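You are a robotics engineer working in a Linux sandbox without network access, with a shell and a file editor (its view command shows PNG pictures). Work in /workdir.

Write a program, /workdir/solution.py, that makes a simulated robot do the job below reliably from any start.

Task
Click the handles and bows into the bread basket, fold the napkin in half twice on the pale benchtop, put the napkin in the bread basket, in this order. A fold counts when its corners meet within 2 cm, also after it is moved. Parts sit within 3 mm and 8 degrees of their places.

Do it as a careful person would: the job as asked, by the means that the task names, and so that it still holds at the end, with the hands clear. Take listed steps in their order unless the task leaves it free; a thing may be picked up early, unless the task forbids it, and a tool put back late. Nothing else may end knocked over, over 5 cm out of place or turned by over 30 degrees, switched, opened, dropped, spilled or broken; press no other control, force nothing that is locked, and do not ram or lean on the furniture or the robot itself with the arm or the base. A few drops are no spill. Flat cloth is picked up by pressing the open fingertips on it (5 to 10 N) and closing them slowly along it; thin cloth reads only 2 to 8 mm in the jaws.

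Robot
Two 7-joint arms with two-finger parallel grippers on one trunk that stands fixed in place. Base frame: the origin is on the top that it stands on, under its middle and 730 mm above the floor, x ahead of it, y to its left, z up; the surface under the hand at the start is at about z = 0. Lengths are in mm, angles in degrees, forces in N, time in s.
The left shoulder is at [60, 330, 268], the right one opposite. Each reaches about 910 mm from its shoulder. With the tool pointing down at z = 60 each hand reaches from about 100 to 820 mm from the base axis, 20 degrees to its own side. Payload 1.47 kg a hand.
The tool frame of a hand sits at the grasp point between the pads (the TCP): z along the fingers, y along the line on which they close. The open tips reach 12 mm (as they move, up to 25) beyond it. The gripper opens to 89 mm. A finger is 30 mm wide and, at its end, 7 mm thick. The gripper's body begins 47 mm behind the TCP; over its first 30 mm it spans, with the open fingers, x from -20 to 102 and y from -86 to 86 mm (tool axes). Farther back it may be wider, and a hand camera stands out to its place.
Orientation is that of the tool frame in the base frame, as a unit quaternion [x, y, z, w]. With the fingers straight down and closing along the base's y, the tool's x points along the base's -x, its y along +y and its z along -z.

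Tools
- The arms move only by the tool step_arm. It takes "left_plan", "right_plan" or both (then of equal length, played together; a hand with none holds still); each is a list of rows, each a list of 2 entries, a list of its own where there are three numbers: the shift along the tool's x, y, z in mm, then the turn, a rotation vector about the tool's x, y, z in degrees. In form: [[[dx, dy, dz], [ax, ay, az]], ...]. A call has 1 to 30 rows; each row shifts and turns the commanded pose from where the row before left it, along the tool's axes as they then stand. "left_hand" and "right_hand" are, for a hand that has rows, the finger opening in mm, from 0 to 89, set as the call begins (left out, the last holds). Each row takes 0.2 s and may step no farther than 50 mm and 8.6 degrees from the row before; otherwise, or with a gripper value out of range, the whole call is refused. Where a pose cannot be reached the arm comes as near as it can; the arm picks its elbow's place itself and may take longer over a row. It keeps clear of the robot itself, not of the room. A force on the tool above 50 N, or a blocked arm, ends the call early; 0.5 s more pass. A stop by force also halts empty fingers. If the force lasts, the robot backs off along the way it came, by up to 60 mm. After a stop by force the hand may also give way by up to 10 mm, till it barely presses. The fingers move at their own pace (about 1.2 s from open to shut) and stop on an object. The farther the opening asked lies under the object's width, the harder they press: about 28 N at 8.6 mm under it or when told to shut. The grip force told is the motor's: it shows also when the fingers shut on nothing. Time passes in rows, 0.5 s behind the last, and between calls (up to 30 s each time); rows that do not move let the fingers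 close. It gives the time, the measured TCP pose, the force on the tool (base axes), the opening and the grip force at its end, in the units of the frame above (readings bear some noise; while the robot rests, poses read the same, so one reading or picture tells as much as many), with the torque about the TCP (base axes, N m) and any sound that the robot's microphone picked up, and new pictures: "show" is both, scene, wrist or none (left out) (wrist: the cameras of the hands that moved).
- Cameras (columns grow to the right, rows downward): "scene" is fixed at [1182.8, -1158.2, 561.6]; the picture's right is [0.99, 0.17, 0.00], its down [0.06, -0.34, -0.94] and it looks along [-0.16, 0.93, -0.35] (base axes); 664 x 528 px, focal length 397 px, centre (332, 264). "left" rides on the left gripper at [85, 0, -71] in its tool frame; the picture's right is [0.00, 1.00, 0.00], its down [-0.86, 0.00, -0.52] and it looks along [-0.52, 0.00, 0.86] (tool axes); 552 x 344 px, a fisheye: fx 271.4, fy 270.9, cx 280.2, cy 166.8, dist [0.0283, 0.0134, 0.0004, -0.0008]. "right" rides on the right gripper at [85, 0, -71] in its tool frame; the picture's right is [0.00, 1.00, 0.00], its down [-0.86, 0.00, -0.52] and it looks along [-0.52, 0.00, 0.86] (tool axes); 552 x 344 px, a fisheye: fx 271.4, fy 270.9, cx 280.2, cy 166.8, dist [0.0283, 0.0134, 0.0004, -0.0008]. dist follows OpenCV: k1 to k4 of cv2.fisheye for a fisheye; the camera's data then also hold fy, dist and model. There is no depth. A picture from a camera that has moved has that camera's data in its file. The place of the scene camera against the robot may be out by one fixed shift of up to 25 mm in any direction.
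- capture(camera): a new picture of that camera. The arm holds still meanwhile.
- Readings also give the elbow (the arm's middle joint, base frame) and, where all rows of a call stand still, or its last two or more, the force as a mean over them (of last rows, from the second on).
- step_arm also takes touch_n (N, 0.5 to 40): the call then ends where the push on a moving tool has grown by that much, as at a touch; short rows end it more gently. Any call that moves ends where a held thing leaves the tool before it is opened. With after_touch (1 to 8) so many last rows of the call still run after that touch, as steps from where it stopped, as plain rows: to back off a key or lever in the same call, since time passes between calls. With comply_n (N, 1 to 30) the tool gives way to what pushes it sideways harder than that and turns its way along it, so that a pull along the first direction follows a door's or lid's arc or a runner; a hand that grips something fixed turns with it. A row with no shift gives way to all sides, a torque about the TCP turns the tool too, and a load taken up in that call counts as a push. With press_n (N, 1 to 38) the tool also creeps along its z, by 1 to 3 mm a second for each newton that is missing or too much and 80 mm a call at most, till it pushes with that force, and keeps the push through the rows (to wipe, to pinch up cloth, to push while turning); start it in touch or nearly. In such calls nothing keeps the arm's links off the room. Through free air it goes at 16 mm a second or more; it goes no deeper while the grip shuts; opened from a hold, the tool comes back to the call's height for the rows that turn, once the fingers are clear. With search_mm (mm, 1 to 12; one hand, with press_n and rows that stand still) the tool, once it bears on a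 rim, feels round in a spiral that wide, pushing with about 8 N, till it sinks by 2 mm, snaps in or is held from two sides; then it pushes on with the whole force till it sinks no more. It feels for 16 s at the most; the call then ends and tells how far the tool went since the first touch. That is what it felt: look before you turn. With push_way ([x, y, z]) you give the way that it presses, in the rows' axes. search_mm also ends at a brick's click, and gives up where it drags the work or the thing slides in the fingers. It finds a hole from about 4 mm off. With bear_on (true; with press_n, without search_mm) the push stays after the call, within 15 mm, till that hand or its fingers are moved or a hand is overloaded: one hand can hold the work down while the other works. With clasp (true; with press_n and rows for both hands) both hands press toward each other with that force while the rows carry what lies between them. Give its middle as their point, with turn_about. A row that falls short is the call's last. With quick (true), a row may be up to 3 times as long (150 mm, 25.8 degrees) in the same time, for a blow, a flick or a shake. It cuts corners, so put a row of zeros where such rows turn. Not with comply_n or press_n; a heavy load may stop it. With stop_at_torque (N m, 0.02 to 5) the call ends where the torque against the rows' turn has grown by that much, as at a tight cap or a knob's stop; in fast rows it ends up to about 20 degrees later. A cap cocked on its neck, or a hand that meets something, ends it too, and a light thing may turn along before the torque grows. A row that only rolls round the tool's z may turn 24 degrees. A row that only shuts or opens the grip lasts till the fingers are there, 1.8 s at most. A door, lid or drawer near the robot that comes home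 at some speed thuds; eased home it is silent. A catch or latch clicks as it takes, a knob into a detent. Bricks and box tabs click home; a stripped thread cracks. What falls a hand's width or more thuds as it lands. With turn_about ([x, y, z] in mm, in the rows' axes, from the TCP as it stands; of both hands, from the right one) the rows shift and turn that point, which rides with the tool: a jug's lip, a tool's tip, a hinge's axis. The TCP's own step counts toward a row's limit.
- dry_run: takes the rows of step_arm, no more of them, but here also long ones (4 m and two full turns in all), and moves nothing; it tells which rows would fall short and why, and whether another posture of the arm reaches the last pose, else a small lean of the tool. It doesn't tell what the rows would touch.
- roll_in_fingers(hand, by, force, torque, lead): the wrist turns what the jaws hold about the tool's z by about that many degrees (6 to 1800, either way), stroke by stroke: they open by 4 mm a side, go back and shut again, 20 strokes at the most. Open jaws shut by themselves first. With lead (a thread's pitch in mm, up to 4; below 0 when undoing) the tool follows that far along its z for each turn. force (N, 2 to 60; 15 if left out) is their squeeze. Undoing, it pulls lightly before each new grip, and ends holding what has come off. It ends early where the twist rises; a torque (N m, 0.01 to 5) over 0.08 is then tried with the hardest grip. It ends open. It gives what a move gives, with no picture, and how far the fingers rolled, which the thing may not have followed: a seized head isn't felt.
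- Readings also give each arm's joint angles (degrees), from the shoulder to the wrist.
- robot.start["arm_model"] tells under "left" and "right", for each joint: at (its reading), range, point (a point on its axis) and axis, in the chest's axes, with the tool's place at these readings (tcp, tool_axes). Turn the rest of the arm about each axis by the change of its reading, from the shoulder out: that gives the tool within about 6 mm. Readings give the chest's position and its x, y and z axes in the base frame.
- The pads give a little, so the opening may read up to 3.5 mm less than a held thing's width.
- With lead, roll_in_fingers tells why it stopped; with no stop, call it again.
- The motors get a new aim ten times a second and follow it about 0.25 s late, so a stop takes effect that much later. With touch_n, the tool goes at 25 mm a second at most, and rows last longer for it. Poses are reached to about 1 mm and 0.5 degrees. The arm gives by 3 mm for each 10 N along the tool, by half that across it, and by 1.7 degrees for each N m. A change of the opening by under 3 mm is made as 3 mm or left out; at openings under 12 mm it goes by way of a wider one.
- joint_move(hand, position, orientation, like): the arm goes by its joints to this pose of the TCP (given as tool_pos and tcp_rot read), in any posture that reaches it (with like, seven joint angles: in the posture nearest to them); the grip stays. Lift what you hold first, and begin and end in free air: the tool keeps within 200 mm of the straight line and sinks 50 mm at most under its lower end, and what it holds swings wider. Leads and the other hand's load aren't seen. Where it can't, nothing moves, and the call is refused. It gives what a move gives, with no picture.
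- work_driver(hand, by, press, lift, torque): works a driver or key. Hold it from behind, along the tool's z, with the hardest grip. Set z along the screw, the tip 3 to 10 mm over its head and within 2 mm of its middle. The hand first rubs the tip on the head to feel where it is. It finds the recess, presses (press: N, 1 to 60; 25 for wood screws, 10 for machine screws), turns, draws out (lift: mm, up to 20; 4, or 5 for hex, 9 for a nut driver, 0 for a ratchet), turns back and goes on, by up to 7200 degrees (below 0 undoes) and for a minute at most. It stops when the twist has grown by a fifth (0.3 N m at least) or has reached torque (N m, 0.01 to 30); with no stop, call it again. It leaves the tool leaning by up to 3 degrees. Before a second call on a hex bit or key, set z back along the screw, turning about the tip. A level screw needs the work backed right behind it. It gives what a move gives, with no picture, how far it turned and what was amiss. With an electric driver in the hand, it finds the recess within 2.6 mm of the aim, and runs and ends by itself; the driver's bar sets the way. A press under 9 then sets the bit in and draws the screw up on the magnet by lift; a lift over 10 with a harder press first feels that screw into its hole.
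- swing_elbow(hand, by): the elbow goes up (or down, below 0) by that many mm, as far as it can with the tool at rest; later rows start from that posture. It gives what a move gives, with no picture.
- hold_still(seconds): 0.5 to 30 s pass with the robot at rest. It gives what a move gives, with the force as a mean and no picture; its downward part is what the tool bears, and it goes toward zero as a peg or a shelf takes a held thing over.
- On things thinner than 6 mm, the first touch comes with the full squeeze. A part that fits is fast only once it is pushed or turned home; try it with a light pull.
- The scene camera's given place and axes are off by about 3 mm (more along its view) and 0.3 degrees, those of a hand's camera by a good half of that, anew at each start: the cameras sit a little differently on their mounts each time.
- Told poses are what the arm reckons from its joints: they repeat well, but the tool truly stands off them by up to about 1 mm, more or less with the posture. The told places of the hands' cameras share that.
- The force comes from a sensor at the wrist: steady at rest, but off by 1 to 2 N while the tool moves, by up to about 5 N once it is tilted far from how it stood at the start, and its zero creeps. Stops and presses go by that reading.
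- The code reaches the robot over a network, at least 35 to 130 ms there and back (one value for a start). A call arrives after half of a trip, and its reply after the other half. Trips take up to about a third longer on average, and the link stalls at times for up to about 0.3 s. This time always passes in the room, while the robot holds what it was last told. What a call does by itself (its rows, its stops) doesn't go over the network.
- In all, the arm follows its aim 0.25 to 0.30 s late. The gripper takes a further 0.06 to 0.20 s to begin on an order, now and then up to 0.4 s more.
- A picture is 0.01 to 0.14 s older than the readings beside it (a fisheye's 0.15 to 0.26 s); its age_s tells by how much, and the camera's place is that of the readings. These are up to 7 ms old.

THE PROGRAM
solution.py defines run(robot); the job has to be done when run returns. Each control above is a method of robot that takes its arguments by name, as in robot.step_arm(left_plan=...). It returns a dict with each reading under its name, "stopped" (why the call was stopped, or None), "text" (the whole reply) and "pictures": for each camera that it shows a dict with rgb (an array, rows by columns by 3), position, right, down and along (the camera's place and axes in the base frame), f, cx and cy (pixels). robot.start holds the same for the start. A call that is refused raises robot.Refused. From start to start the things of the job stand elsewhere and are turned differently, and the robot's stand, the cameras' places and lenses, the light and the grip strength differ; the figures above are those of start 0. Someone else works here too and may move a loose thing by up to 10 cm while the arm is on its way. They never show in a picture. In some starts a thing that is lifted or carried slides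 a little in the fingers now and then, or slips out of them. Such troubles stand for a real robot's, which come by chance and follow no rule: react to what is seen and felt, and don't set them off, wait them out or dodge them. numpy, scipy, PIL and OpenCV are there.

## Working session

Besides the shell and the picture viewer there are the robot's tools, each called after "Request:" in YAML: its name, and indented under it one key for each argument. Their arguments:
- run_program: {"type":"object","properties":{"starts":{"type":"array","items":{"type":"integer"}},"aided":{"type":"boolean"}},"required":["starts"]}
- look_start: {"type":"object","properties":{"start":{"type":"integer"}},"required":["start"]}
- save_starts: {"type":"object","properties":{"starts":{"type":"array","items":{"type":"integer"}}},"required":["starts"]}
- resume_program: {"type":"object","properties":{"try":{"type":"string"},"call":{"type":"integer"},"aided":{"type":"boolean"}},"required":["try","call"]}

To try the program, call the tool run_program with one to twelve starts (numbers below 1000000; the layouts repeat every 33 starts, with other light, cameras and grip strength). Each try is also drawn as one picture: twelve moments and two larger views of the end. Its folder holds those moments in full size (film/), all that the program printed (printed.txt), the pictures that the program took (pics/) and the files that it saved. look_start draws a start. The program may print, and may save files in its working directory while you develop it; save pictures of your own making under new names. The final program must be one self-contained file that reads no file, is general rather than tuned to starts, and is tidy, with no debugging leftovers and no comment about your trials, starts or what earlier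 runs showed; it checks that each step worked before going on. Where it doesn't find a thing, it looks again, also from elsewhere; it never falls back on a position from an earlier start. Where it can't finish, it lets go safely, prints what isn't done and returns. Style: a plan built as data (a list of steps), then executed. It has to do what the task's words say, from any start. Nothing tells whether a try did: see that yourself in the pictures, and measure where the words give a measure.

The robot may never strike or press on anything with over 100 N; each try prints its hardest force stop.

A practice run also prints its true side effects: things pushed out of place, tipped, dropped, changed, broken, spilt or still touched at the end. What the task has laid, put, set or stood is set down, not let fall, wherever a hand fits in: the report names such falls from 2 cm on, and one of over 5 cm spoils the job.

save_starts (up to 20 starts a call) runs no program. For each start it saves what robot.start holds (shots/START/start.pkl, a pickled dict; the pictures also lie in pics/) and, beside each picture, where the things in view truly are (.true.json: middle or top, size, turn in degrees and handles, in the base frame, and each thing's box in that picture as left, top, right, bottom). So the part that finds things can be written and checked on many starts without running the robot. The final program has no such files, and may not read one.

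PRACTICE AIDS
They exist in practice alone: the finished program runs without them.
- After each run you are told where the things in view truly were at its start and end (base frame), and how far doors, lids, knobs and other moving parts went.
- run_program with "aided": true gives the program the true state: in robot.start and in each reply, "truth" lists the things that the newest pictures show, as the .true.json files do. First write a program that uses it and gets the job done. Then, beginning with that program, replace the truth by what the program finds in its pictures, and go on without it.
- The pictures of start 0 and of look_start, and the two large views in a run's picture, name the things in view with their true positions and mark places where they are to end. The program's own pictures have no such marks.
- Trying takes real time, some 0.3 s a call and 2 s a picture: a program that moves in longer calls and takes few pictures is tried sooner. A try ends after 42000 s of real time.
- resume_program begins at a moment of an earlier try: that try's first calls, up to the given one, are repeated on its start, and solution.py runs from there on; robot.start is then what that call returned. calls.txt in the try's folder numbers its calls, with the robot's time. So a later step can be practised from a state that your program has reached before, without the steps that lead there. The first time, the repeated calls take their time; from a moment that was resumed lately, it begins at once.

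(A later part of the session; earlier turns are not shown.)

Request:
run_program:
  starts: [200,202,205,209,211,213,218,219,220,222,225,228]

```text
start 200: the program ran to its end; ended at 1090 s after 689 calls; force stops 0; side effects: none; picture: runs/140_start200/film.png
truly, at the start (base frame, mm): rope handle middle [731.0, -372.0, 44.0], turned 126.0 degrees; rope handle middle [702.0, -332.0, 44.0], turned 126.0 degrees; twine bow middle [543.0, -222.0, 19.0], turned 71.0 degrees; twine bow middle [665.0, -223.0, 25.0], turned 126.0 degrees; twine bow middle [607.0, -159.0, 11.0], turned -169.0 degrees; napkin middle [341.0, -246.0, 12.0], its own corners [[486.0, -210.0, 1.0], [416.0, -236.0, 1.0], [180.0, -270.0, 1.0], [381.0, -323.0, 1.0]], 30% lying open; pale benchtop top [276.0, -247.0, 0.0], turned 135.0 degrees; bread basket top [187.0, 103.0, 5.0], turned 135.0 degrees; bread basket middle [187.0, 103.0, 23.0], turned 135.0 degrees; wound flower pot middle [283.0, -657.0, 38.0], turned 135.0 degrees; lantern foot middle [389.0, -764.0, 83.0], turned 135.0 degrees; handle board middle [666.0, -284.0, 11.0], turned 126.0 degrees
truly, at the end (base frame, mm): rope handle middle [268.0, 16.0, 68.0], turned -45.0 degrees; rope handle middle [103.0, 183.0, 68.0], turned 135.0 degrees; twine bow middle [152.0, -33.0, 49.0], turned -45.0 degrees; twine bow middle [53.0, 67.0, 49.0], turned 135.0 degrees; twine bow middle [102.0, 17.0, 49.0], turned -46.0 degrees; napkin middle [181.0, 79.0, 10.0], its own corners [[179.0, 183.0, 10.0], [177.0, 182.0, 9.0], [189.0, 187.0, 6.0], [180.0, 180.0, 11.0]], 24% lying open; pale benchtop top [276.0, -247.0, 0.0], turned 135.0 degrees; bread basket top [186.0, 99.0, 5.0], turned 135.0 degrees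; bread basket middle [186.0, 99.0, 23.0], turned 135.0 degrees
done: find the things on the bench
done: click in the left handle
done: click in the right handle
done: click in the left bow
done: click in the middle bow
done: click in the right bow
done: spread the napkin
done: fold the napkin in half
done: fold it in half again
done: lay it in the basket

start 202: the program ran to its end; ended at 4123 s after 2421 calls; force stops 1, the hardest at 50 N; side effects: none; picture: runs/140_start202/film.png
truly, at the start (base frame, mm): rope handle middle [410.0, -567.0, 44.0], turned 91.0 degrees; rope handle middle [409.0, -517.0, 44.0], turned 91.0 degrees; twine bow middle [339.0, -362.0, 17.0], turned -45.0 degrees; twine bow middle [473.0, -417.0, 19.0], turned -103.0 degrees; twine bow middle [445.0, -322.0, 19.0], turned -47.0 degrees; napkin middle [241.0, -151.0, 15.0], its own corners [[370.0, -219.0, 1.0], [311.0, -204.0, 1.0], [131.0, -47.0, 1.0], [212.0, -187.0, 7.0]], 24% lying open; pale benchtop top [170.0, -120.0, 0.0], turned 90.0 degrees; bread basket top [355.0, 190.0, 5.0], turned 90.0 degrees; handle board middle [408.0, -457.0, 11.0], turned 91.0 degrees; bread basket middle [355.0, 190.0, 23.0], turned 90.0 degrees
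truly, at the end (base frame, mm): rope handle middle [352.0, 68.0, 68.0], turned 90.0 degrees; rope handle middle [352.0, 303.0, 68.0], turned -90.0 degrees; twine bow middle [234.0, 185.0, 49.0], turned -90.0 degrees; napkin middle [404.0, -143.0, 3.0], its own corners [[585.0, -18.0, 0.0], [274.0, 30.0, 4.0], [299.0, -266.0, 2.0], [516.0, -325.0, 1.0]], 87% lying open; pale benchtop top [170.0, -120.0, 0.0], turned 90.0 degrees; bread basket top [352.0, 185.0, 5.0], turned 90.0 degrees; bread basket middle [352.0, 185.0, 23.0], turned 90.0 degrees
done: find the things on the bench
done: click in the left handle
done: click in the right handle
setback (click in the left bow): the fingers met something on their way to the bow
setback (click in the left bow): the fingers missed the bow
setback (click in the left bow): the right hand can't bring the left bow to its seat
done: click in the left bow
setback (click in the middle bow): the middle bow does not stand in line
done: click in the middle bow
done: click in the right bow
done: spread the napkin
done: fold the napkin in half
setback (fold it in half again): the layers do not lie in line: the napkin measures [183. 178.], with a notch of 28
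done: spread the napkin
done: fold the napkin in half
setback (fold it in half again): the top layer is wrinkled or falls short of the others
done: spread the napkin
done: fold the napkin in half
setback (fold it in half again): the layers do not lie in line: the napkin measures [167. 165.], with a notch of 10
done: spread the napkin
done: fold the napkin in half
setback (fold it in half again): the layers do not lie in line: the napkin measures [164. 188.], with a notch of 26
done: spread the napkin
done: fold the napkin in half
setback (fold it in half again): the layers do not lie in line: the napkin measures [318. 165.], with a notch of 7
setback (spread the napkin): the napkin has left the fingers
setback (spread the napkin): the napkin would not open out
not done: spread the napkin; fold the napkin in half; fold it in half again; lay it in the basket

start 205: the program ran to its end; ended at 2814 s after 1682 calls; force stops 0; side effects: none; picture: runs/140_start205/film.png
truly, at the start (base frame, mm): rope handle middle [721.0, -382.0, 44.0], turned 132.0 degrees; rope handle middle [687.0, -345.0, 44.0], turned 132.0 degrees; twine bow middle [609.0, -350.0, 19.0], turned 145.0 degrees; twine bow middle [604.0, -179.0, 19.0], turned 117.0 degrees; twine bow middle [693.0, -240.0, 10.0], turned -51.0 degrees; napkin middle [346.0, -124.0, 12.0], its own corners [[492.0, -112.0, 3.0], [425.0, -129.0, 1.0], [180.0, -153.0, 1.0], [352.0, -189.0, 1.0]], 26% lying open; pale benchtop top [276.0, -247.0, 0.0], turned 135.0 degrees; bread basket top [187.0, 103.0, 5.0], turned 135.0 degrees; bread basket middle [187.0, 103.0, 23.0], turned 135.0 degrees; handle board middle [647.0, -301.0, 11.0], turned 132.0 degrees
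truly, at the end (base frame, mm): rope handle middle [100.0, 188.0, 68.0], turned 134.0 degrees; rope handle middle [266.0, 21.0, 68.0], turned -45.0 degrees; twine bow middle [50.0, 71.0, 49.0], turned 134.0 degrees; twine bow middle [149.0, -28.0, 49.0], turned -45.0 degrees; twine bow middle [99.0, 22.0, 49.0], turned -44.0 degrees; napkin middle [184.0, 89.0, 9.0], its own corners [[185.0, 193.0, 8.0], [168.0, 186.0, 6.0], [179.0, 195.0, 7.0], [188.0, 194.0, 7.0]], 25% lying open; pale benchtop top [276.0, -247.0, 0.0], turned 135.0 degrees; bread basket top [183.0, 104.0, 5.0], turned 135.0 degrees; bread basket middle [183.0, 104.0, 23.0], turned 135.0 degrees
done: find the things on the bench
setback (click in the left handle): the handle has slipped
setback (click in the left handle): the handle has swung in the fingers
done: click in the left handle
setback (click in the right handle): the handle has swung in the fingers
setback (click in the right handle): the handle has swung in the fingers
setback (click in the right handle): the right handle has not clicked
done: click in the right handle
setback (click in the left bow): the bow has slipped
setback (click in the left bow): the left bow does not stand in line
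setback (click in the left bow): the right arm can't get there
setback (click in the left bow): the left bow does not stand in line
setback (click in the left bow): the left bow does not stand in line
setback (click in the left bow): the left bow does not stand in line
done: click in the left bow
done: click in the middle bow
setback (click in the right bow): the bow has slipped
done: click in the right bow
done: spread the napkin
setback (fold the napkin in half): the top layer is wrinkled or falls short of the others
done: spread the napkin
done: fold the napkin in half
setback (fold it in half again): the layers do not lie in line: the napkin measures [168. 162.], with a notch of 7
done: spread the napkin
done: fold the napkin in half
done: fold it in half again
done: lay it in the basket

start 209: the program ran to its end; ended at 1884 s after 1193 calls; force stops 0; side effects: none; picture: runs/140_start209/film.png
truly, at the start (base frame, mm): rope handle middle [775.0, -384.0, 44.0], turned 145.0 degrees; rope handle middle [733.0, -355.0, 44.0], turned 145.0 degrees; twine bow middle [621.0, -376.0, 14.0], turned -65.0 degrees; twine bow middle [596.0, -235.0, 19.0], turned -104.0 degrees; twine bow middle [721.0, -244.0, 14.0], turned 145.0 degrees; napkin middle [345.0, -228.0, 14.0], its own corners [[478.0, -173.0, 1.0], [418.0, -208.0, 1.0], [189.0, -284.0, 3.0], [382.0, -284.0, 1.0]], 28% lying open; pale benchtop top [276.0, -247.0, 0.0], turned 135.0 degrees; bread basket top [187.0, 103.0, 5.0], turned 135.0 degrees; handle board middle [684.0, -321.0, 11.0], turned 145.0 degrees; bread basket middle [187.0, 103.0, 23.0], turned 135.0 degrees; wound flower pot middle [283.0, -657.0, 38.0], turned 135.0 degrees; lantern foot middle [389.0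, -764.0, 83.0], turned 135.0 degrees
truly, at the end (base frame, mm): rope handle middle [102.0, 184.0, 68.0], turned 136.0 degrees; rope handle middle [269.0, 19.0, 68.0], turned -45.0 degrees; twine bow middle [153.0, -31.0, 49.0], turned 135.0 degrees; twine bow middle [53.0, 67.0, 49.0], turned -46.0 degrees; twine bow middle [103.0, 18.0, 49.0], turned 136.0 degrees; napkin middle [190.0, 86.0, 9.0], its own corners [[191.0, 192.0, 6.0], [191.0, 182.0, 25.0], [188.0, 191.0, 8.0], [191.0, 191.0, 7.0]], 25% lying open; pale benchtop top [276.0, -247.0, 0.0], turned 135.0 degrees; bread basket top [186.0, 101.0, 5.0], turned 135.0 degrees; bread basket middle [186.0, 101.0, 23.0], turned 135.0 degrees
done: find the things on the bench
setback (click in the left handle): the handle has slipped
done: click in the left handle
setback (click in the right handle): the right handle has not clicked
done: click in the right handle
done: click in the left bow
setback (click in the middle bow): the fingers met something on their way to the bow
setback (click in the middle bow): the fingers missed the bow
setback (click in the middle bow): the bow is not where it was
done: click in the middle bow
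done: click in the right bow
setback (spread the napkin): the fingers did not get hold of the napkin
done: spread the napkin
done: fold the napkin in half
done: fold it in half again
done: lay it in the basket

start 211: the program ran to its end; ended at 1843 s after 1116 calls; force stops 1, the hardest at 50 N; side effects: none; picture: runs/140_start211/film.png
truly, at the start (base frame, mm): rope handle middle [762.0, -318.0, 44.0], turned 160.0 degrees; rope handle middle [714.0, -302.0, 44.0], turned 160.0 degrees; twine bow middle [643.0, -343.0, 18.0], turned 46.0 degrees; twine bow middle [622.0, -232.0, 25.0], turned 160.0 degrees; twine bow middle [538.0, -259.0, 20.0], turned -121.0 degrees; napkin middle [331.0, -230.0, 14.0], its own corners [[470.0, -168.0, 1.0], [417.0, -215.0, 1.0], [173.0, -256.0, 1.0], [355.0, -283.0, 1.0]], 26% lying open; pale benchtop top [276.0, -247.0, 0.0], turned 135.0 degrees; bread basket top [187.0, 103.0, 5.0], turned 135.0 degrees; bread basket middle [187.0, 103.0, 23.0], turned 135.0 degrees; wound flower pot middle [283.0, -657.0, 38.0], turned 135.0 degrees
truly, at the end (base frame, mm): rope handle middle [269.0, 14.0, 68.0], turned 135.0 degrees; rope handle middle [102.0, 180.0, 68.0], turned 136.0 degrees; twine bow middle [152.0, -36.0, 49.0], turned 136.0 degrees; twine bow middle [53.0, 63.0, 49.0], turned 136.0 degrees; twine bow middle [103.0, 14.0, 49.0], turned -45.0 degrees; napkin middle [185.0, 81.0, 11.0], its own corners [[182.0, 183.0, 6.0], [191.0, 180.0, 6.0], [177.0, 188.0, 6.0], [181.0, 185.0, 7.0]], 23% lying open; pale benchtop top [276.0, -247.0, 0.0], turned 135.0 degrees; bread basket top [185.0, 97.0, 5.0], turned 135.0 degrees; bread basket middle [185.0, 97.0, 23.0], turned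 135.0 degrees
done: find the things on the bench
done: click in the left handle
done: click in the right handle
done: click in the left bow
done: click in the middle bow
done: click in the right bow
done: spread the napkin
done: fold the napkin in half
done: fold it in half again
setback (lay it in the basket): the layers do not lie in line: the napkin measures [180. 308.], with a notch of 51
done: spread the napkin
done: fold the napkin in half
done: fold it in half again
done: lay it in the basket

start 213: the program ran to its end; ended at 3629 s after 2022 calls; force stops 0; side effects: none; picture: runs/140_start213/film.png
truly, at the start (base frame, mm): rope handle middle [764.0, -387.0, 44.0], turned 131.0 degrees; rope handle middle [731.0, -349.0, 44.0], turned 131.0 degrees; twine bow middle [611.0, -329.0, 9.0], turned 104.0 degrees; twine bow middle [593.0, -285.0, 19.0], turned 130.0 degrees; twine bow middle [626.0, -167.0, 14.0], turned -155.0 degrees; napkin middle [367.0, -197.0, 13.0], its own corners [[485.0, -113.0, 1.0], [444.0, -157.0, 5.0], [226.0, -233.0, 1.0], [402.0, -260.0, 1.0]], 26% lying open; pale benchtop top [276.0, -247.0, 0.0], turned 135.0 degrees; bread basket top [187.0, 103.0, 5.0], turned 135.0 degrees; handle board middle [692.0, -304.0, 11.0], turned 131.0 degrees; bread basket middle [187.0, 103.0, 23.0], turned 135.0 degrees; wound flower pot middle [283.0, -657.0, 38.0], turned 135.0 degrees
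truly, at the end (base frame, mm): twine bow middle [611.0, -329.0, 9.0], turned 104.0 degrees; twine bow middle [593.0, -285.0, 19.0], turned 130.0 degrees; twine bow middle [626.0, -167.0, 14.0], turned -155.0 degrees; napkin middle [367.0, -197.0, 13.0], its own corners [[485.0, -113.0, 1.0], [444.0, -157.0, 5.0], [226.0, -233.0, 1.0], [402.0, -260.0, 1.0]], 26% lying open; pale benchtop top [276.0, -247.0, 0.0], turned 135.0 degrees; bread basket top [187.0, 101.0, 5.0], turned 135.0 degrees; handle board middle [692.0, -304.0, 11.0], turned 131.0 degrees
done: find the things on the bench
setback (click in the left handle): the handle has slipped
done: click in the left handle
setback (click in the right handle): the fallen handle is nowhere to be seen
setback (click in the right handle): the fallen handle is nowhere to be seen
setback (click in the right handle): the fallen handle is nowhere to be seen
setback (click in the right handle): the fingers missed the handle
setback (click in the right handle): the fallen handle is nowhere to be seen
setback (click in the right handle): the fingers missed the handle
setback (click in the right handle): the fallen handle is nowhere to be seen
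setback (click in the right handle): the fingers missed the handle
setback (click in the right handle): the fallen handle is nowhere to be seen
setback (click in the right handle): the fallen handle is nowhere to be seen
setback (click in the right handle): the fallen handle is nowhere to be seen
setback (click in the right handle): the fallen handle is nowhere to be seen
setback (click in the right handle): no hand gets at the handle
setback (click in the right handle): the fallen handle is nowhere to be seen
setback (click in the right handle): the fallen handle is nowhere to be seen
setback (click in the right handle): the fallen handle is nowhere to be seen
not done: click in the right handle; click in the left bow; click in the middle bow; click in the right bow; spread the napkin; fold the napkin in half; fold it in half again; lay it in the basket

start 218: the program ran to its end; ended at 4153 s after 2382 calls; force stops 0; side effects: none; picture: runs/140_start218/film.png
truly, at the start (base frame, mm): rope handle middle [370.0, -498.0, 44.0], turned 86.0 degrees; rope handle middle [374.0, -449.0, 44.0], turned 86.0 degrees; twine bow middle [415.0, -258.0, 16.0], turned -160.0 degrees; twine bow middle [417.0, -341.0, 25.0], turned 86.0 degrees; twine bow middle [346.0, -246.0, 10.0], turned -64.0 degrees; napkin middle [241.0, -78.0, 14.0], its own corners [[370.0, -173.0, 1.0], [303.0, -131.0, 1.0], [110.0, 34.0, 1.0], [184.0, -138.0, 1.0]], 29% lying open; pale benchtop top [120.0, -70.0, 0.0], turned 90.0 degrees; bread basket top [305.0, 240.0, 5.0], turned 90.0 degrees; handle board middle [378.0, -389.0, 11.0], turned 86.0 degrees; bread basket middle [305.0, 240.0, 23.0], turned 90.0 degrees
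truly, at the end (base frame, mm): rope handle middle [305.0, 124.0, 68.0], turned 90.0 degrees; rope handle middle [306.0, 359.0, 68.0], turned 90.0 degrees; twine bow middle [188.0, 242.0, 49.0], turned 89.0 degrees; twine bow middle [188.0, 312.0, 49.0], turned 91.0 degrees; twine bow middle [188.0, 172.0, 49.0], turned -90.0 degrees; napkin middle [296.0, -97.0, 7.0], its own corners [[198.0, -42.0, 3.0], [264.0, -182.0, 10.0], [358.0, -277.0, 18.0], [461.0, -8.0, 1.0]], 59% lying open; pale benchtop top [120.0, -70.0, 0.0], turned 90.0 degrees; bread basket top [305.0, 241.0, 5.0], turned 90.0 degrees; handle board middle [378.0, -388.0, 11.0], turned 86.0 degrees; bread basket middle [305.0, 241.0, 23.0], turned 90.0 degrees
done: find the things on the bench
done: click in the left handle
done: click in the right handle
setback (click in the left bow): the right arm can't get there
done: click in the left bow
setback (click in the middle bow): the bow has slipped
done: click in the middle bow
setback (click in the right bow): the right arm can't get there
setback (click in the right bow): the bow has slipped
setback (click in the right bow): the bow is not where it was
setback (click in the right bow): the right arm can't get there
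setback (click in the right bow): the bow is not where it was
done: click in the right bow
done: spread the napkin
done: fold the napkin in half
done: fold it in half again
setback (lay it in the basket): the layers do not lie in line: the napkin measures [177. 278.], with a notch of 55
setback (spread the napkin): the napkin would not open out
setback (spread the napkin): the napkin would not open out
setback (spread the napkin): the napkin would not open out
setback (spread the napkin): the napkin would not open out
not done: spread the napkin; fold the napkin in half; fold it in half again; lay it in the basket

start 219: the program ran to its end; ended at 3339 s after 1967 calls; force stops 0; side effects: none; picture: runs/140_start219/film.png
truly, at the start (base frame, mm): rope handle middle [721.0, -419.0, 44.0], turned 123.0 degrees; rope handle middle [694.0, -377.0, 44.0], turned 123.0 degrees; twine bow middle [679.0, -242.0, 14.0], turned 102.0 degrees; twine bow middle [641.0, -202.0, 19.0], turned -123.0 degrees; twine bow middle [579.0, -267.0, 25.0], turned 123.0 degrees; napkin middle [323.0, -200.0, 12.0], its own corners [[467.0, -168.0, 1.0], [403.0, -208.0, 2.0], [153.0, -213.0, 2.0], [344.0, -256.0, 1.0]], 28% lying open; pale benchtop top [276.0, -247.0, 0.0], turned 135.0 degrees; bread basket top [187.0, 103.0, 5.0], turned 135.0 degrees; bread basket middle [187.0, 103.0, 23.0], turned 135.0 degrees; wound flower pot middle [283.0, -657.0, 38.0], turned 135.0 degrees; handle board middle [661.0, -327.0, 11.0], turned 123.0 degrees
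truly, at the end (base frame, mm): rope handle middle [269.0, 14.0, 68.0], turned -45.0 degrees; rope handle middle [102.0, 180.0, 68.0], turned 135.0 degrees; twine bow middle [103.0, 14.0, 49.0], turned -45.0 degrees; twine bow middle [53.0, 63.0, 49.0], turned -46.0 degrees; twine bow middle [152.0, -36.0, 49.0], turned 135.0 degrees; napkin middle [190.0, 81.0, 9.0], its own corners [[190.0, 184.0, 10.0], [194.0, 185.0, 7.0], [194.0, 183.0, 6.0], [197.0, 183.0, 6.0]], 25% lying open; pale benchtop top [276.0, -247.0, 0.0], turned 135.0 degrees; bread basket top [185.0, 97.0, 5.0], turned 135.0 degrees; bread basket middle [185.0, 97.0, 23.0], turned 135.0 degrees
done: find the things on the bench
done: click in the left handle
done: click in the right handle
setback (click in the left bow): the left bow does not stand in line
setback (click in the left bow): the bow has slipped
done: click in the left bow
done: click in the middle bow
done: click in the right bow
done: spread the napkin
done: fold the napkin in half
setback (fold it in half again): the layers do not lie in line: the napkin measures [168. 165.], with a notch of 12
done: spread the napkin
done: fold the napkin in half
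setback (fold it in half again): the top layer is wrinkled or falls short of the others
done: spread the napkin
setback (fold the napkin in half): the layers do not lie in line: the napkin measures [325. 165.], with a notch of 15
setback (spread the napkin): the napkin is nowhere to be seen
setback (spread the napkin): the napkin could not be carried: stopped in row 16 (right hand): the arm was blocked (upper arm on something outside); the commanded pose is now the measured one
done: spread the napkin
done: fold the napkin in half
done: fold it in half again
setback (lay it in the basket): the top layer is wrinkled or falls short of the others
done: spread the napkin
done: fold the napkin in half
done: fold it in half again
done: lay it in the basket

start 220: the program ran to its end; ended at 4120 s after 2657 calls; force stops 0; side effects: none; picture: runs/140_start220/film.png
truly, at the start (base frame, mm): rope handle middle [398.0, -204.0, 44.0], turned 89.0 degrees; rope handle middle [399.0, -154.0, 44.0], turned 89.0 degrees; twine bow middle [347.0, -106.0, 19.0], turned 20.0 degrees; twine bow middle [323.0, -45.0, 9.0], turned 67.0 degrees; twine bow middle [470.0, 35.0, 11.0], turned 95.0 degrees; napkin middle [207.0, 179.0, 14.0], its own corners [[345.0, 140.0, 1.0], [268.0, 157.0, 1.0], [43.0, 229.0, 1.0], [200.0, 104.0, 1.0]], 27% lying open; pale benchtop top [120.0, 230.0, 0.0], turned 90.0 degrees; bread basket top [305.0, 540.0, 5.0], turned 90.0 degrees; handle board middle [401.0, -94.0, 11.0], turned 89.0 degrees; bread basket middle [305.0, 540.0, 23.0], turned 90.0 degrees
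truly, at the end (base frame, mm): rope handle middle [301.0, 418.0, 68.0], turned 90.0 degrees; twine bow middle [183.0, 466.0, 49.0], turned -89.0 degrees; twine bow middle [183.0, 536.0, 49.0], turned -89.0 degrees; napkin middle [347.0, 241.0, 3.0], its own corners [[291.0, 78.0, 4.0], [309.0, 368.0, 8.0], [478.0, 400.0, 1.0], [500.0, 102.0, 8.0]], 76% lying open; pale benchtop top [120.0, 230.0, 0.0], turned 90.0 degrees; bread basket top [300.0, 536.0, 5.0], turned 90.0 degrees
done: find the things on the bench
done: click in the left handle
done: click in the right handle
done: click in the left bow
setback (click in the middle bow): the middle bow does not go into its holes
done: click in the middle bow
setback (click in the right bow): the left arm can't get there
done: click in the right bow
done: spread the napkin
done: fold the napkin in half
setback (fold it in half again): the layers do not lie in line: the napkin measures [203. 206.], with a notch of 55
done: spread the napkin
setback (fold the napkin in half): the top layer is wrinkled or falls short of the others
setback (spread the napkin): the napkin would not open out
done: spread the napkin
done: fold the napkin in half
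setback (fold it in half again): the layers do not lie in line: the napkin measures [164. 158.], with a notch of 11
done: spread the napkin
setback (fold the napkin in half): the layers do not lie in line: the napkin measures [316. 158.], with a notch of 18
setback (spread the napkin): the napkin is nowhere to be seen
setback (spread the napkin): the napkin would not open out
setback (spread the napkin): the napkin would not open out
not done: spread the napkin; fold the napkin in half; fold it in half again; lay it in the basket

start 222: the program ran to its end; ended at 4136 s after 2587 calls; force stops 0; side effects: none; picture: runs/140_start222/film.png
truly, at the start (base frame, mm): rope handle middle [722.0, -415.0, 44.0], turned 122.0 degrees; rope handle middle [695.0, -373.0, 44.0], turned 122.0 degrees; twine bow middle [590.0, -356.0, 9.0], turned 170.0 degrees; twine bow middle [678.0, -250.0, 25.0], turned 63.0 degrees; twine bow middle [629.0, -183.0, 19.0], turned 57.0 degrees; napkin middle [355.0, -205.0, 13.0], its own corners [[503.0, -174.0, 1.0], [437.0, -210.0, 1.0], [188.0, -217.0, 1.0], [372.0, -258.0, 1.0]], 27% lying open; pale benchtop top [276.0, -247.0, 0.0], turned 135.0 degrees; bread basket top [187.0, 103.0, 5.0], turned 135.0 degrees; bread basket middle [187.0, 103.0, 23.0], turned 135.0 degrees; wound flower pot middle [283.0, -657.0, 38.0], turned 135.0 degrees; handle board middle [664.0, -322.0, 11.0], turned 122.0 degrees; lantern foot middle [389.0, -764.0, 83.0], turned 135.0 degrees
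truly, at the end (base frame, mm): rope handle middle [271.0, 19.0, 68.0], turned 136.0 degrees; rope handle middle [104.0, 184.0, 68.0], turned -45.0 degrees; twine bow middle [154.0, -31.0, 49.0], turned -45.0 degrees; twine bow middle [55.0, 68.0, 49.0], turned 134.0 degrees; twine bow middle [105.0, 18.0, 49.0], turned -45.0 degrees; napkin middle [446.0, -154.0, 5.0], its own corners [[461.0, 54.0, 1.0], [620.0, -176.0, 18.0], [508.0, -249.0, 10.0], [263.0, -99.0, 1.0]], 71% lying open; pale benchtop top [276.0, -247.0, 0.0], turned 135.0 degrees; bread basket top [187.0, 102.0, 5.0], turned 135.0 degrees; handle board middle [664.0, -321.0, 11.0], turned 122.0 degrees
done: find the things on the bench
setback (click in the left handle): the handle has slipped
setback (click in the left handle): the right arm can't get there
done: click in the left handle
setback (click in the right handle): the handle has slipped
setback (click in the right handle): the right handle does not go into its holes
done: click in the right handle
setback (click in the left bow): the left bow does not stand in line
setback (click in the left bow): the left bow does not stand in line
done: click in the left bow
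done: click in the middle bow
done: click in the right bow
setback (spread the napkin): the napkin would not open out
done: spread the napkin
done: fold the napkin in half
setback (fold it in half again): the layers do not lie in line: the napkin measures [323. 165.], with a notch of 11
setback (spread the napkin): the napkin would not open out
setback (spread the napkin): the napkin has left the fingers
setback (spread the napkin): the napkin would not open out
setback (spread the napkin): the napkin has left the fingers
setback (spread the napkin): the napkin would not open out
not done: spread the napkin; fold the napkin in half; fold it in half again; lay it in the basket

start 225: the program ran to its end; ended at 3116 s after 1897 calls; force stops 0; side effects: none; picture: runs/140_start225/film.png
truly, at the start (base frame, mm): rope handle middle [730.0, -409.0, 44.0], turned 126.0 degrees; rope handle middle [701.0, -369.0, 44.0], turned 126.0 degrees; twine bow middle [634.0, -337.0, 25.0], turned 126.0 degrees; twine bow middle [715.0, -253.0, 9.0], turned -23.0 degrees; twine bow middle [581.0, -264.0, 25.0], turned 126.0 degrees; napkin middle [329.0, -184.0, 12.0], its own corners [[473.0, -160.0, 1.0], [416.0, -185.0, 1.0], [160.0, -193.0, 2.0], [349.0, -244.0, 1.0]], 29% lying open; pale benchtop top [276.0, -247.0, 0.0], turned 135.0 degrees; bread basket top [187.0, 103.0, 5.0], turned 135.0 degrees; wound flower pot middle [283.0, -657.0, 38.0], turned 135.0 degrees
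truly, at the end (base frame, mm): rope handle middle [543.0, -486.0, 7.0], turned 165.0 degrees; rope handle middle [232.0, 90.0, 62.0], turned 56.0 degrees; twine bow middle [634.0, -337.0, 25.0], turned 126.0 degrees; twine bow middle [715.0, -253.0, 9.0], turned -23.0 degrees; twine bow middle [581.0, -264.0, 25.0], turned 126.0 degrees; napkin middle [329.0, -184.0, 12.0], its own corners [[473.0, -160.0, 1.0], [416.0, -185.0, 1.0], [160.0, -193.0, 2.0], [349.0, -244.0, 1.0]], 29% lying open; pale benchtop top [276.0, -247.0, 0.0], turned 135.0 degrees; bread basket top [197.0, -9.0, 5.0], turned 72.0 degrees; handle board middle [666.0, -320.0, 11.0], turned 126.0 degrees; wound flower pot middle [283.0, -657.0, 38.0], turned 135.0 degrees; lantern foot middle [389.0, -764.0, 83.0], turned 135.0 degrees
done: find the things on the bench
setback (click in the left handle): the left handle has not clicked
setback (click in the left handle): the handle has slipped
setback (click in the left handle): the left handle does not go into its holes
setback (click in the left handle): the handle has swung in the fingers
setback (click in the left handle): the fingers missed the handle
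setback (click in the left handle): the handle has swung in the fingers
setback (click in the left handle): no grip is found for the left handle
setback (click in the left handle): the handle has swung in the fingers
setback (click in the left handle): no grip is found for the left handle
setback (click in the left handle): the handle has swung in the fingers
setback (click in the left handle): the handle has swung in the fingers
setback (click in the left handle): the handle has swung in the fingers
setback (click in the left handle): no grip is found for the left handle
setback (click in the left handle): the handle has swung in the fingers
setback (click in the left handle): no grip is found for the left handle
setback (click in the left handle): the handle has swung in the fingers
not done: click in the left handle; click in the right handle; click in the left bow; click in the middle bow; click in the right bow; spread the napkin; fold the napkin in half; fold it in half again; lay it in the basket

start 228: the program ran to its end; ended at 3836 s after 2211 calls; force stops 0; side effects: none; picture: runs/140_start228/film.png
truly, at the start (base frame, mm): rope handle middle [317.0, -665.0, 44.0], turned 88.0 degrees; rope handle middle [319.0, -615.0, 44.0], turned 88.0 degrees; twine bow middle [256.0, -505.0, 19.0], turned 71.0 degrees; twine bow middle [415.0, -560.0, 14.0], turned 88.0 degrees; twine bow middle [363.0, -435.0, 19.0], turned -168.0 degrees; napkin middle [89.0, -167.0, 14.0], its own corners [[224.0, -218.0, 1.0], [154.0, -207.0, 1.0], [-45.0, -77.0, 1.0], [87.0, -229.0, 1.0]], 26% lying open; pale benchtop top [70.0, -220.0, 0.0], turned 90.0 degrees; bread basket top [255.0, 90.0, 5.0], turned 90.0 degrees; bread basket middle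 [255.0, 90.0, 23.0], turned 90.0 degrees; lantern foot middle [-215.0, -665.0, 83.0], turned 90.0 degrees; handle board middle [321.0, -555.0, 11.0], turned 88.0 degrees
truly, at the end (base frame, mm): rope handle middle [301.0, -156.0, 68.0], turned 99.0 degrees; rope handle middle [267.0, 76.0, 68.0], turned 98.0 degrees; twine bow middle [178.0, -126.0, 49.0], turned -82.0 degrees; twine bow middle [168.0, -57.0, 49.0], turned 99.0 degrees; napkin middle [254.0, -444.0, 16.0], its own corners [[443.0, -482.0, 5.0], [271.0, -376.0, 36.0], [236.0, -474.0, 36.0], [234.0, -370.0, 15.0]], 22% lying open; pale benchtop top [70.0, -220.0, 0.0], turned 90.0 degrees; bread basket top [284.0, -40.0, 5.0], turned 98.0 degrees; handle board middle [320.0, -571.0, 11.0], turned 86.0 degrees
ach
setback (click in the middle bow): the bow has slipped
done: click in the middle bow
setback (click in the right bow): the bow has slipped
setback (click in the right bow): the fingers missed the bow
setback (click in the right bow): no hand gets at the bow
setback (click in the right bow): the fingers met something on their way to the bow
setback (click in the right bow): the fingers met something on their way to the bow
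setback (click in the right bow): the fingers met something on their way to the bow
setback (click in the right bow): the bow has slipped
done: click in the right bow
setback (spread the napkin): the napkin would not open out
setback (spread the napkin): the napkin is nowhere to be seen
setback (spread the napkin): the napkin would not open out
setback (spread the napkin): the napkin would not open out
setback (spread the napkin): the napkin would not open out
setback (spread the napkin): the napkin is nowhere to be seen
setback (spread the napkin): the napkin would not open out
setback (spread the napkin): the napkin would not open out
setback (spread the napkin): the napkin would not open out
setback (spread the napkin): the fingers did not get hold of the napkin
setback (spread the napkin): the napkin would not open out
setback (spread the napkin): the fingers did not get hold of the napkin
setback (spread the napkin): the napkin would not open out
setback (spread the napkin): the napkin would not open out
setback (spread the napkin): the napkin would not open out
setback (spread the napkin): the napkin would not open out
setback (spread the napkin): the napkin would not open out
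setback (spread the napkin): the napkin would not open out
setback (spread the napkin): the napkin would not open out
setback (spread the napkin): the napkin would not open out
setback (spread the napkin): the napkin would not open out
setback (spread the napkin): the napkin would not open out
setback (spread the napkin): the napkin would not open out
setback (spread the napkin): the napkin would not open out
setback (spread the napkin): the napkin would not open out
setback (spread the napkin): the napkin would not open out
setback (spread the napkin): the napkin is nowhere to be seen
setback (spread the napkin): the napkin would not open out
setback (spread the napkin): the napkin would not open out
setback (spread the napkin): the napkin would not open out
not done: spread the napkin; fold the napkin in half; fold it in half again; lay it in the basket
```

```bash
cd /workdir; md5sum solution.py dev/final_a.py; wc -l solution.py; ls; ls -d */ | head -50; ls -dt tries/* 2>/dev/null | head -15
```

```text
1fb89562727e67791c53b395817bd869  solution.py
1fb89562727e67791c53b395817bd869  dev/final_a.py
2478 solution.py
__pycache__
cam.py
checks127.pkl
dev
hang127.pkl
last.sh
lp.sh
mk.sh
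mont.py
nl.sh
pics
pio.py
runs
sh.sh
shots
solution.py
sq.sh
squares.pkl
src
start0
strips.pkl
strips127.pkl
sum.sh
tab.py
tx.sh
v
x2.sh
x3.sh
__pycache__/
dev/
pics/
runs/
shots/
src/
start0/
v/
```

```bash
cd /workdir; ls -d runs/140_*; for d in runs/140_*; do echo "== $d $(wc -l < $d/calls.txt) calls"; cut -c1-150 $d/printed.txt | uniq -c | head -24; done | head -230
```

```text
runs/140_start200
runs/140_start202
runs/140_start205
runs/140_start209
runs/140_start211
runs/140_start213
runs/140_start218
runs/140_start219
runs/140_start220
runs/140_start222
runs/140_start225
runs/140_start228
== runs/140_start200 688 calls
      1 done: find the things on the bench
      1 done: click in the left handle
      1 done: click in the right handle
      1 done: click in the left bow
      1 done: click in the middle bow
      1 done: click in the right bow
      1 done: spread the napkin
      1 done: fold the napkin in half
      1 done: fold it in half again
      1 done: lay it in the basket
== runs/140_start202 2392 calls
      1 done: find the things on the bench
      1 done: click in the left handle
      1 done: click in the right handle
      1 setback (click in the left bow): the fingers met something on their way to the bow
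      1 setback (click in the left bow): the fingers missed the bow
      1 setback (click in the left bow): the right hand can't bring the left bow to its seat
      1 done: click in the left bow
      1 setback (click in the middle bow): the middle bow does not stand in line
      1 done: click in the middle bow
      1 done: click in the right bow
      1 done: spread the napkin
      1 done: fold the napkin in half
      1 setback (fold it in half again): the layers do not lie in line: the napkin measures [183. 178.], with a notch of 28
      1 done: spread the napkin
      1 done: fold the napkin in half
      1 setback (fold it in half again): the top layer is wrinkled or falls short of the others
      1 done: spread the napkin
      1 done: fold the napkin in half
      1 setback (fold it in half again): the layers do not lie in line: the napkin measures [167. 165.], with a notch of 10
      1 done: spread the napkin
      1 done: fold the napkin in half
      1 setback (fold it in half again): the layers do not lie in line: the napkin measures [164. 188.], with a notch of 26
      1 done: spread the napkin
      1 done: fold the napkin in half
== runs/140_start205 1670 calls
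      1 done: find the things on the bench
      1 setback (click in the left handle): the handle has slipped
      1 setback (click in the left handle): the handle has swung in the fingers
      1 done: click in the left handle
      2 setback (click in the right handle): the handle has swung in the fingers
      1 setback (click in the right handle): the right handle has not clicked
      1 done: click in the right handle
      1 setback (click in the left bow): the bow has slipped
      1 setback (click in the left bow): the left bow does not stand in line
      1 setback (click in the left bow): the right arm can't get there
      3 setback (click in the left bow): the left bow does not stand in line
      1 done: click in the left bow
      1 done: click in the middle bow
      1 setback (click in the right bow): the bow has slipped
      1 done: click in the right bow
      1 done: spread the napkin
      1 setback (fold the napkin in half): the top layer is wrinkled or falls short of the others
      1 done: spread the napkin
      1 done: fold the napkin in half
      1 setback (fold it in half again): the layers do not lie in line: the napkin measures [168. 162.], with a notch of 7
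      1 done: spread the napkin
      1 done: fold the napkin in half
      1 done: fold it in half again
      1 done: lay it in the basket
== runs/140_start209 1191 calls
      1 done: find the things on the bench
      1 setback (click in the left handle): the handle has slipped
      1 done: click in the left handle
      1 setback (click in the right handle): the right handle has not clicked
      1 done: click in the right handle
      1 done: click in the left bow
      1 setback (click in the middle bow): the fingers met something on their way to the bow
      1 setback (click in the middle bow): the fingers missed the bow
      1 setback (click in the middle bow): the bow is not where it was
      1 done: click in the middle bow
      1 done: click in the right bow
      1 setback (spread the napkin): the fingers did not get hold of the napkin
      1 done: spread the napkin
      1 done: fold the napkin in half
      1 done: fold it in half again
      1 done: lay it in the basket
== runs/140_start211 1115 calls
      1 done: find the things on the bench
      1 done: click in the left handle
      1 done: click in the right handle
      1 done: click in the left bow
      1 done: click in the middle bow
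      1 done: click in the right bow
      1 done: spread the napkin
      1 done: fold the napkin in half
      1 done: fold it in half again
      1 setback (lay it in the basket): the layers do not lie in line: the napkin measures [180. 308.], with a notch of 51
      1 done: spread the napkin
      1 done: fold the napkin in half
      1 done: fold it in half again
      1 done: lay it in the basket
== runs/140_start213 2017 calls
      1 done: find the things on the bench
      1 setback (click in the left handle): the handle has slipped
      1 done: click in the left handle
      3 setback (click in the right handle): the fallen handle is nowhere to be seen
      1 setback (click in the right handle): the fingers missed the handle
      1 setback (click in the right handle): the fallen handle is nowhere to be seen
      1 setback (click in the right handle): the fingers missed the handle
      1 setback (click in the right handle): the fallen handle is nowhere to be seen
      1 setback (click in the right handle): the fingers missed the handle
      4 setback (click in the right handle): the fallen handle is nowhere to be seen
      1 setback (click in the right handle): no hand gets at the handle
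      3 setback (click in the right handle): the fallen handle is nowhere to be seen
      1 not done: click in the right handle; click in the left bow; click in the middle bow; click in the right bow; spread the napkin; fold the napkin in hal
== runs/140_start218 2304 calls
      1 done: find the things on the bench
      1 done: click in the left handle
      1 done: click in the right handle
      1 setback (click in the left bow): the right arm can't get there
      1 done: click in the left bow
      1 setback (click in the middle bow): the bow has slipped
      1 done: click in the middle bow
      1 setback (click in the right bow): the right arm can't get there
      1 setback (click in the right bow): the bow has slipped
      1 setback (click in the right bow): the bow is not where it was
      1 setback (click in the right bow): the right arm can't get there
      1 setback (click in the right bow): the bow is not where it was
      1 done: click in the right bow
      1 done: spread the napkin
      1 done: fold the napkin in half
      1 done: fold it in half again
      1 setback (lay it in the basket): the layers do not lie in line: the napkin measures [177. 278.], with a notch of 55
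      4 setback (spread the napkin): the napkin would not open out
      1 not done: spread the napkin; fold the napkin in half; fold it in half again; lay it in the basket
== runs/140_start219 1951 calls
      1 done: find the things on the bench
      1 done: click in the left handle
      1 done: click in the right handle
      1 setback (click in the left bow): the left bow does not stand in line
      1 setback (click in the left bow): the bow has slipped
      1 done: click in the left bow
      1 done: click in the middle bow
      1 done: click in the right bow
      1 done: spread the napkin
      1 done: fold the napkin in half
      1 setback (fold it in half again): the layers do not lie in line: the napkin measures [168. 165.], with a notch of 12
      1 done: spread the napkin
      1 done: fold the napkin in half
      1 setback (fold it in half again): the top layer is wrinkled or falls short of the others
      1 done: spread the napkin
      1 setback (fold the napkin in half): the layers do not lie in line: the napkin measures [325. 165.], with a notch of 15
      1 setback (spread the napkin): the napkin is nowhere to be seen
      1 setback (spread the napkin): the napkin could not be carried: stopped in row 16 (right hand): the arm was blocked (upper arm on something outside); th
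      1 done: spread the napkin
      1 done: fold the napkin in half
      1 done: fold it in half again
      1 setback (lay it in the basket): the top layer is wrinkled or falls short of the others
      1 done: spread the napkin
      1 done: fold the napkin in half
== runs/140_start220 2339 calls
      1 done: find the things on the bench
      1 done: click in the left handle
      1 done: click in the right handle
      1 done: click in the left bow
      1 setback (click in the middle bow): the middle bow does not go into its holes
      1 done: click in the middle bow
      1 setback (click in the right bow): the left arm can't get there
      1 done: click in the right bow
      1 done: spread the napkin
      1 done: fold the napkin in half
      1 setback (fold it in half again): the layers do not lie in line: the napkin measures [203. 206.], with a notch of 55
      1 done: spread the napkin
      1 setback (fold the napkin in half): the top layer is wrinkled or falls short of the others
      1 setback (spread the napkin): the napkin would not open out
      1 done: spread the napkin
      1 done: fold the napkin in half
      1 setback (fold it in half again): the layers do not lie in line: the napkin measures [164. 158.], with a notch of 11
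      1 done: spread the napkin
      1 setback (fold the napkin in half): the layers do not lie in line: the napkin measures [316. 158.], with a notch of 18
      1 setback (spread the napkin): the napkin is nowhere to be seen
      2 setback (spread the napkin): the napkin would not open out
      1 not done: spread the napkin; fold the napkin in half; fold it in half again; lay it in the basket
== runs/140_start222 2565 calls
      1 done: find the things on the bench
      1 setback (click in the left handle): the handle has slipped
      1 setback (click in the left handle): the right arm can't get there
      1 done: click in the left handle
      1 setback (click in the right handle): the handle has slipped
      1 setback (click in the right handle): the right handle does not go into its holes
      1 done: click in the right handle
      2 setback (click in the left bow): the left bow does not stand in line
      1 done: click in the left bow
      1 done: click in the middle bow
      1 done: click in the right bow
      1 setback (spread the napkin): the napkin would not open out
      1 done: spread the napkin
      1 done: fold the napkin in half
      1 setback (fold it in half again): the layers do not lie in line: the napkin measures [323. 165.], with a notch of 11
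      1 setback (spread the napkin): the napkin would not open out
      1 setback (spread the napkin): the napkin has left the fingers
      1 setback (spread the napkin): the napkin would not open out
      1 setback (spread the napkin): the napkin has left the fingers
      1 setback (spread the napkin): the napkin would not open out
      1 not done: spread the napkin; fold the napkin in half; fold it in half again; lay it in the basket
== runs/140_start225 1883 calls
      1 done: find the things on the bench
      1 setback (click in the left handle): the left handle has not clicked
      1 setback (click in the left handle): the handle has slipped
      1 setback (click in the left handle): the left handle does not go into its holes
      1 setback (click in the left handle): the handle has swung in the fingers
      1 setback (click in the left handle): the fingers missed the handle
      1 setback (click in the left handle): the handle has swung in the fingers
      1 setback (click in the left handle): no grip is found for the left handle
      1 setback (click in the left handle): the handle has swung in the fingers
      1 setback (click in the left handle): no grip is found for the left handle
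      3 setback (click in the left handle): the handle has swung in the fingers
      1 setback (click in the left handle): no grip is found for the left handle
      1 setback (click in the left handle): the handle has swung in the fingers
      1 setback (click in the left handle): no grip is found for the left handle
      1 setback (click in the left handle): the handle has swung in the fingers
      1 not done: click in the left handle; click in the right handle; click in the left bow; click in the middle bow; click in the right bow; spread the napk
== runs/140_start228 2181 calls
      1 done: find the things on the bench
      1 done: click in the left handle
      1 done: click in the right handle
      1 done: click in the left bow
      1 setback (click in the middle bow): the middle bow does not stand in line
      1 setback (click in the middle bow): the fingers missed the bow
      1 setback (click in the middle bow): the bow is not where it was
      1 setback (click in the middle bow): the left arm can't get there
      1 setback (click in the middle bow): the left hand did not get to its place: out of reach
      1 setback (click in the middle bow): the bow has slipped
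      1 done: click in the middle bow
      1 setback (click in the right bow): the bow has slipped
      1 setback (click in the right bow): the fingers missed the bow
      1 setback (click in the right bow): no hand gets at the bow
      3 setback (click in the right bow): the fingers met something on their way to the bow
```

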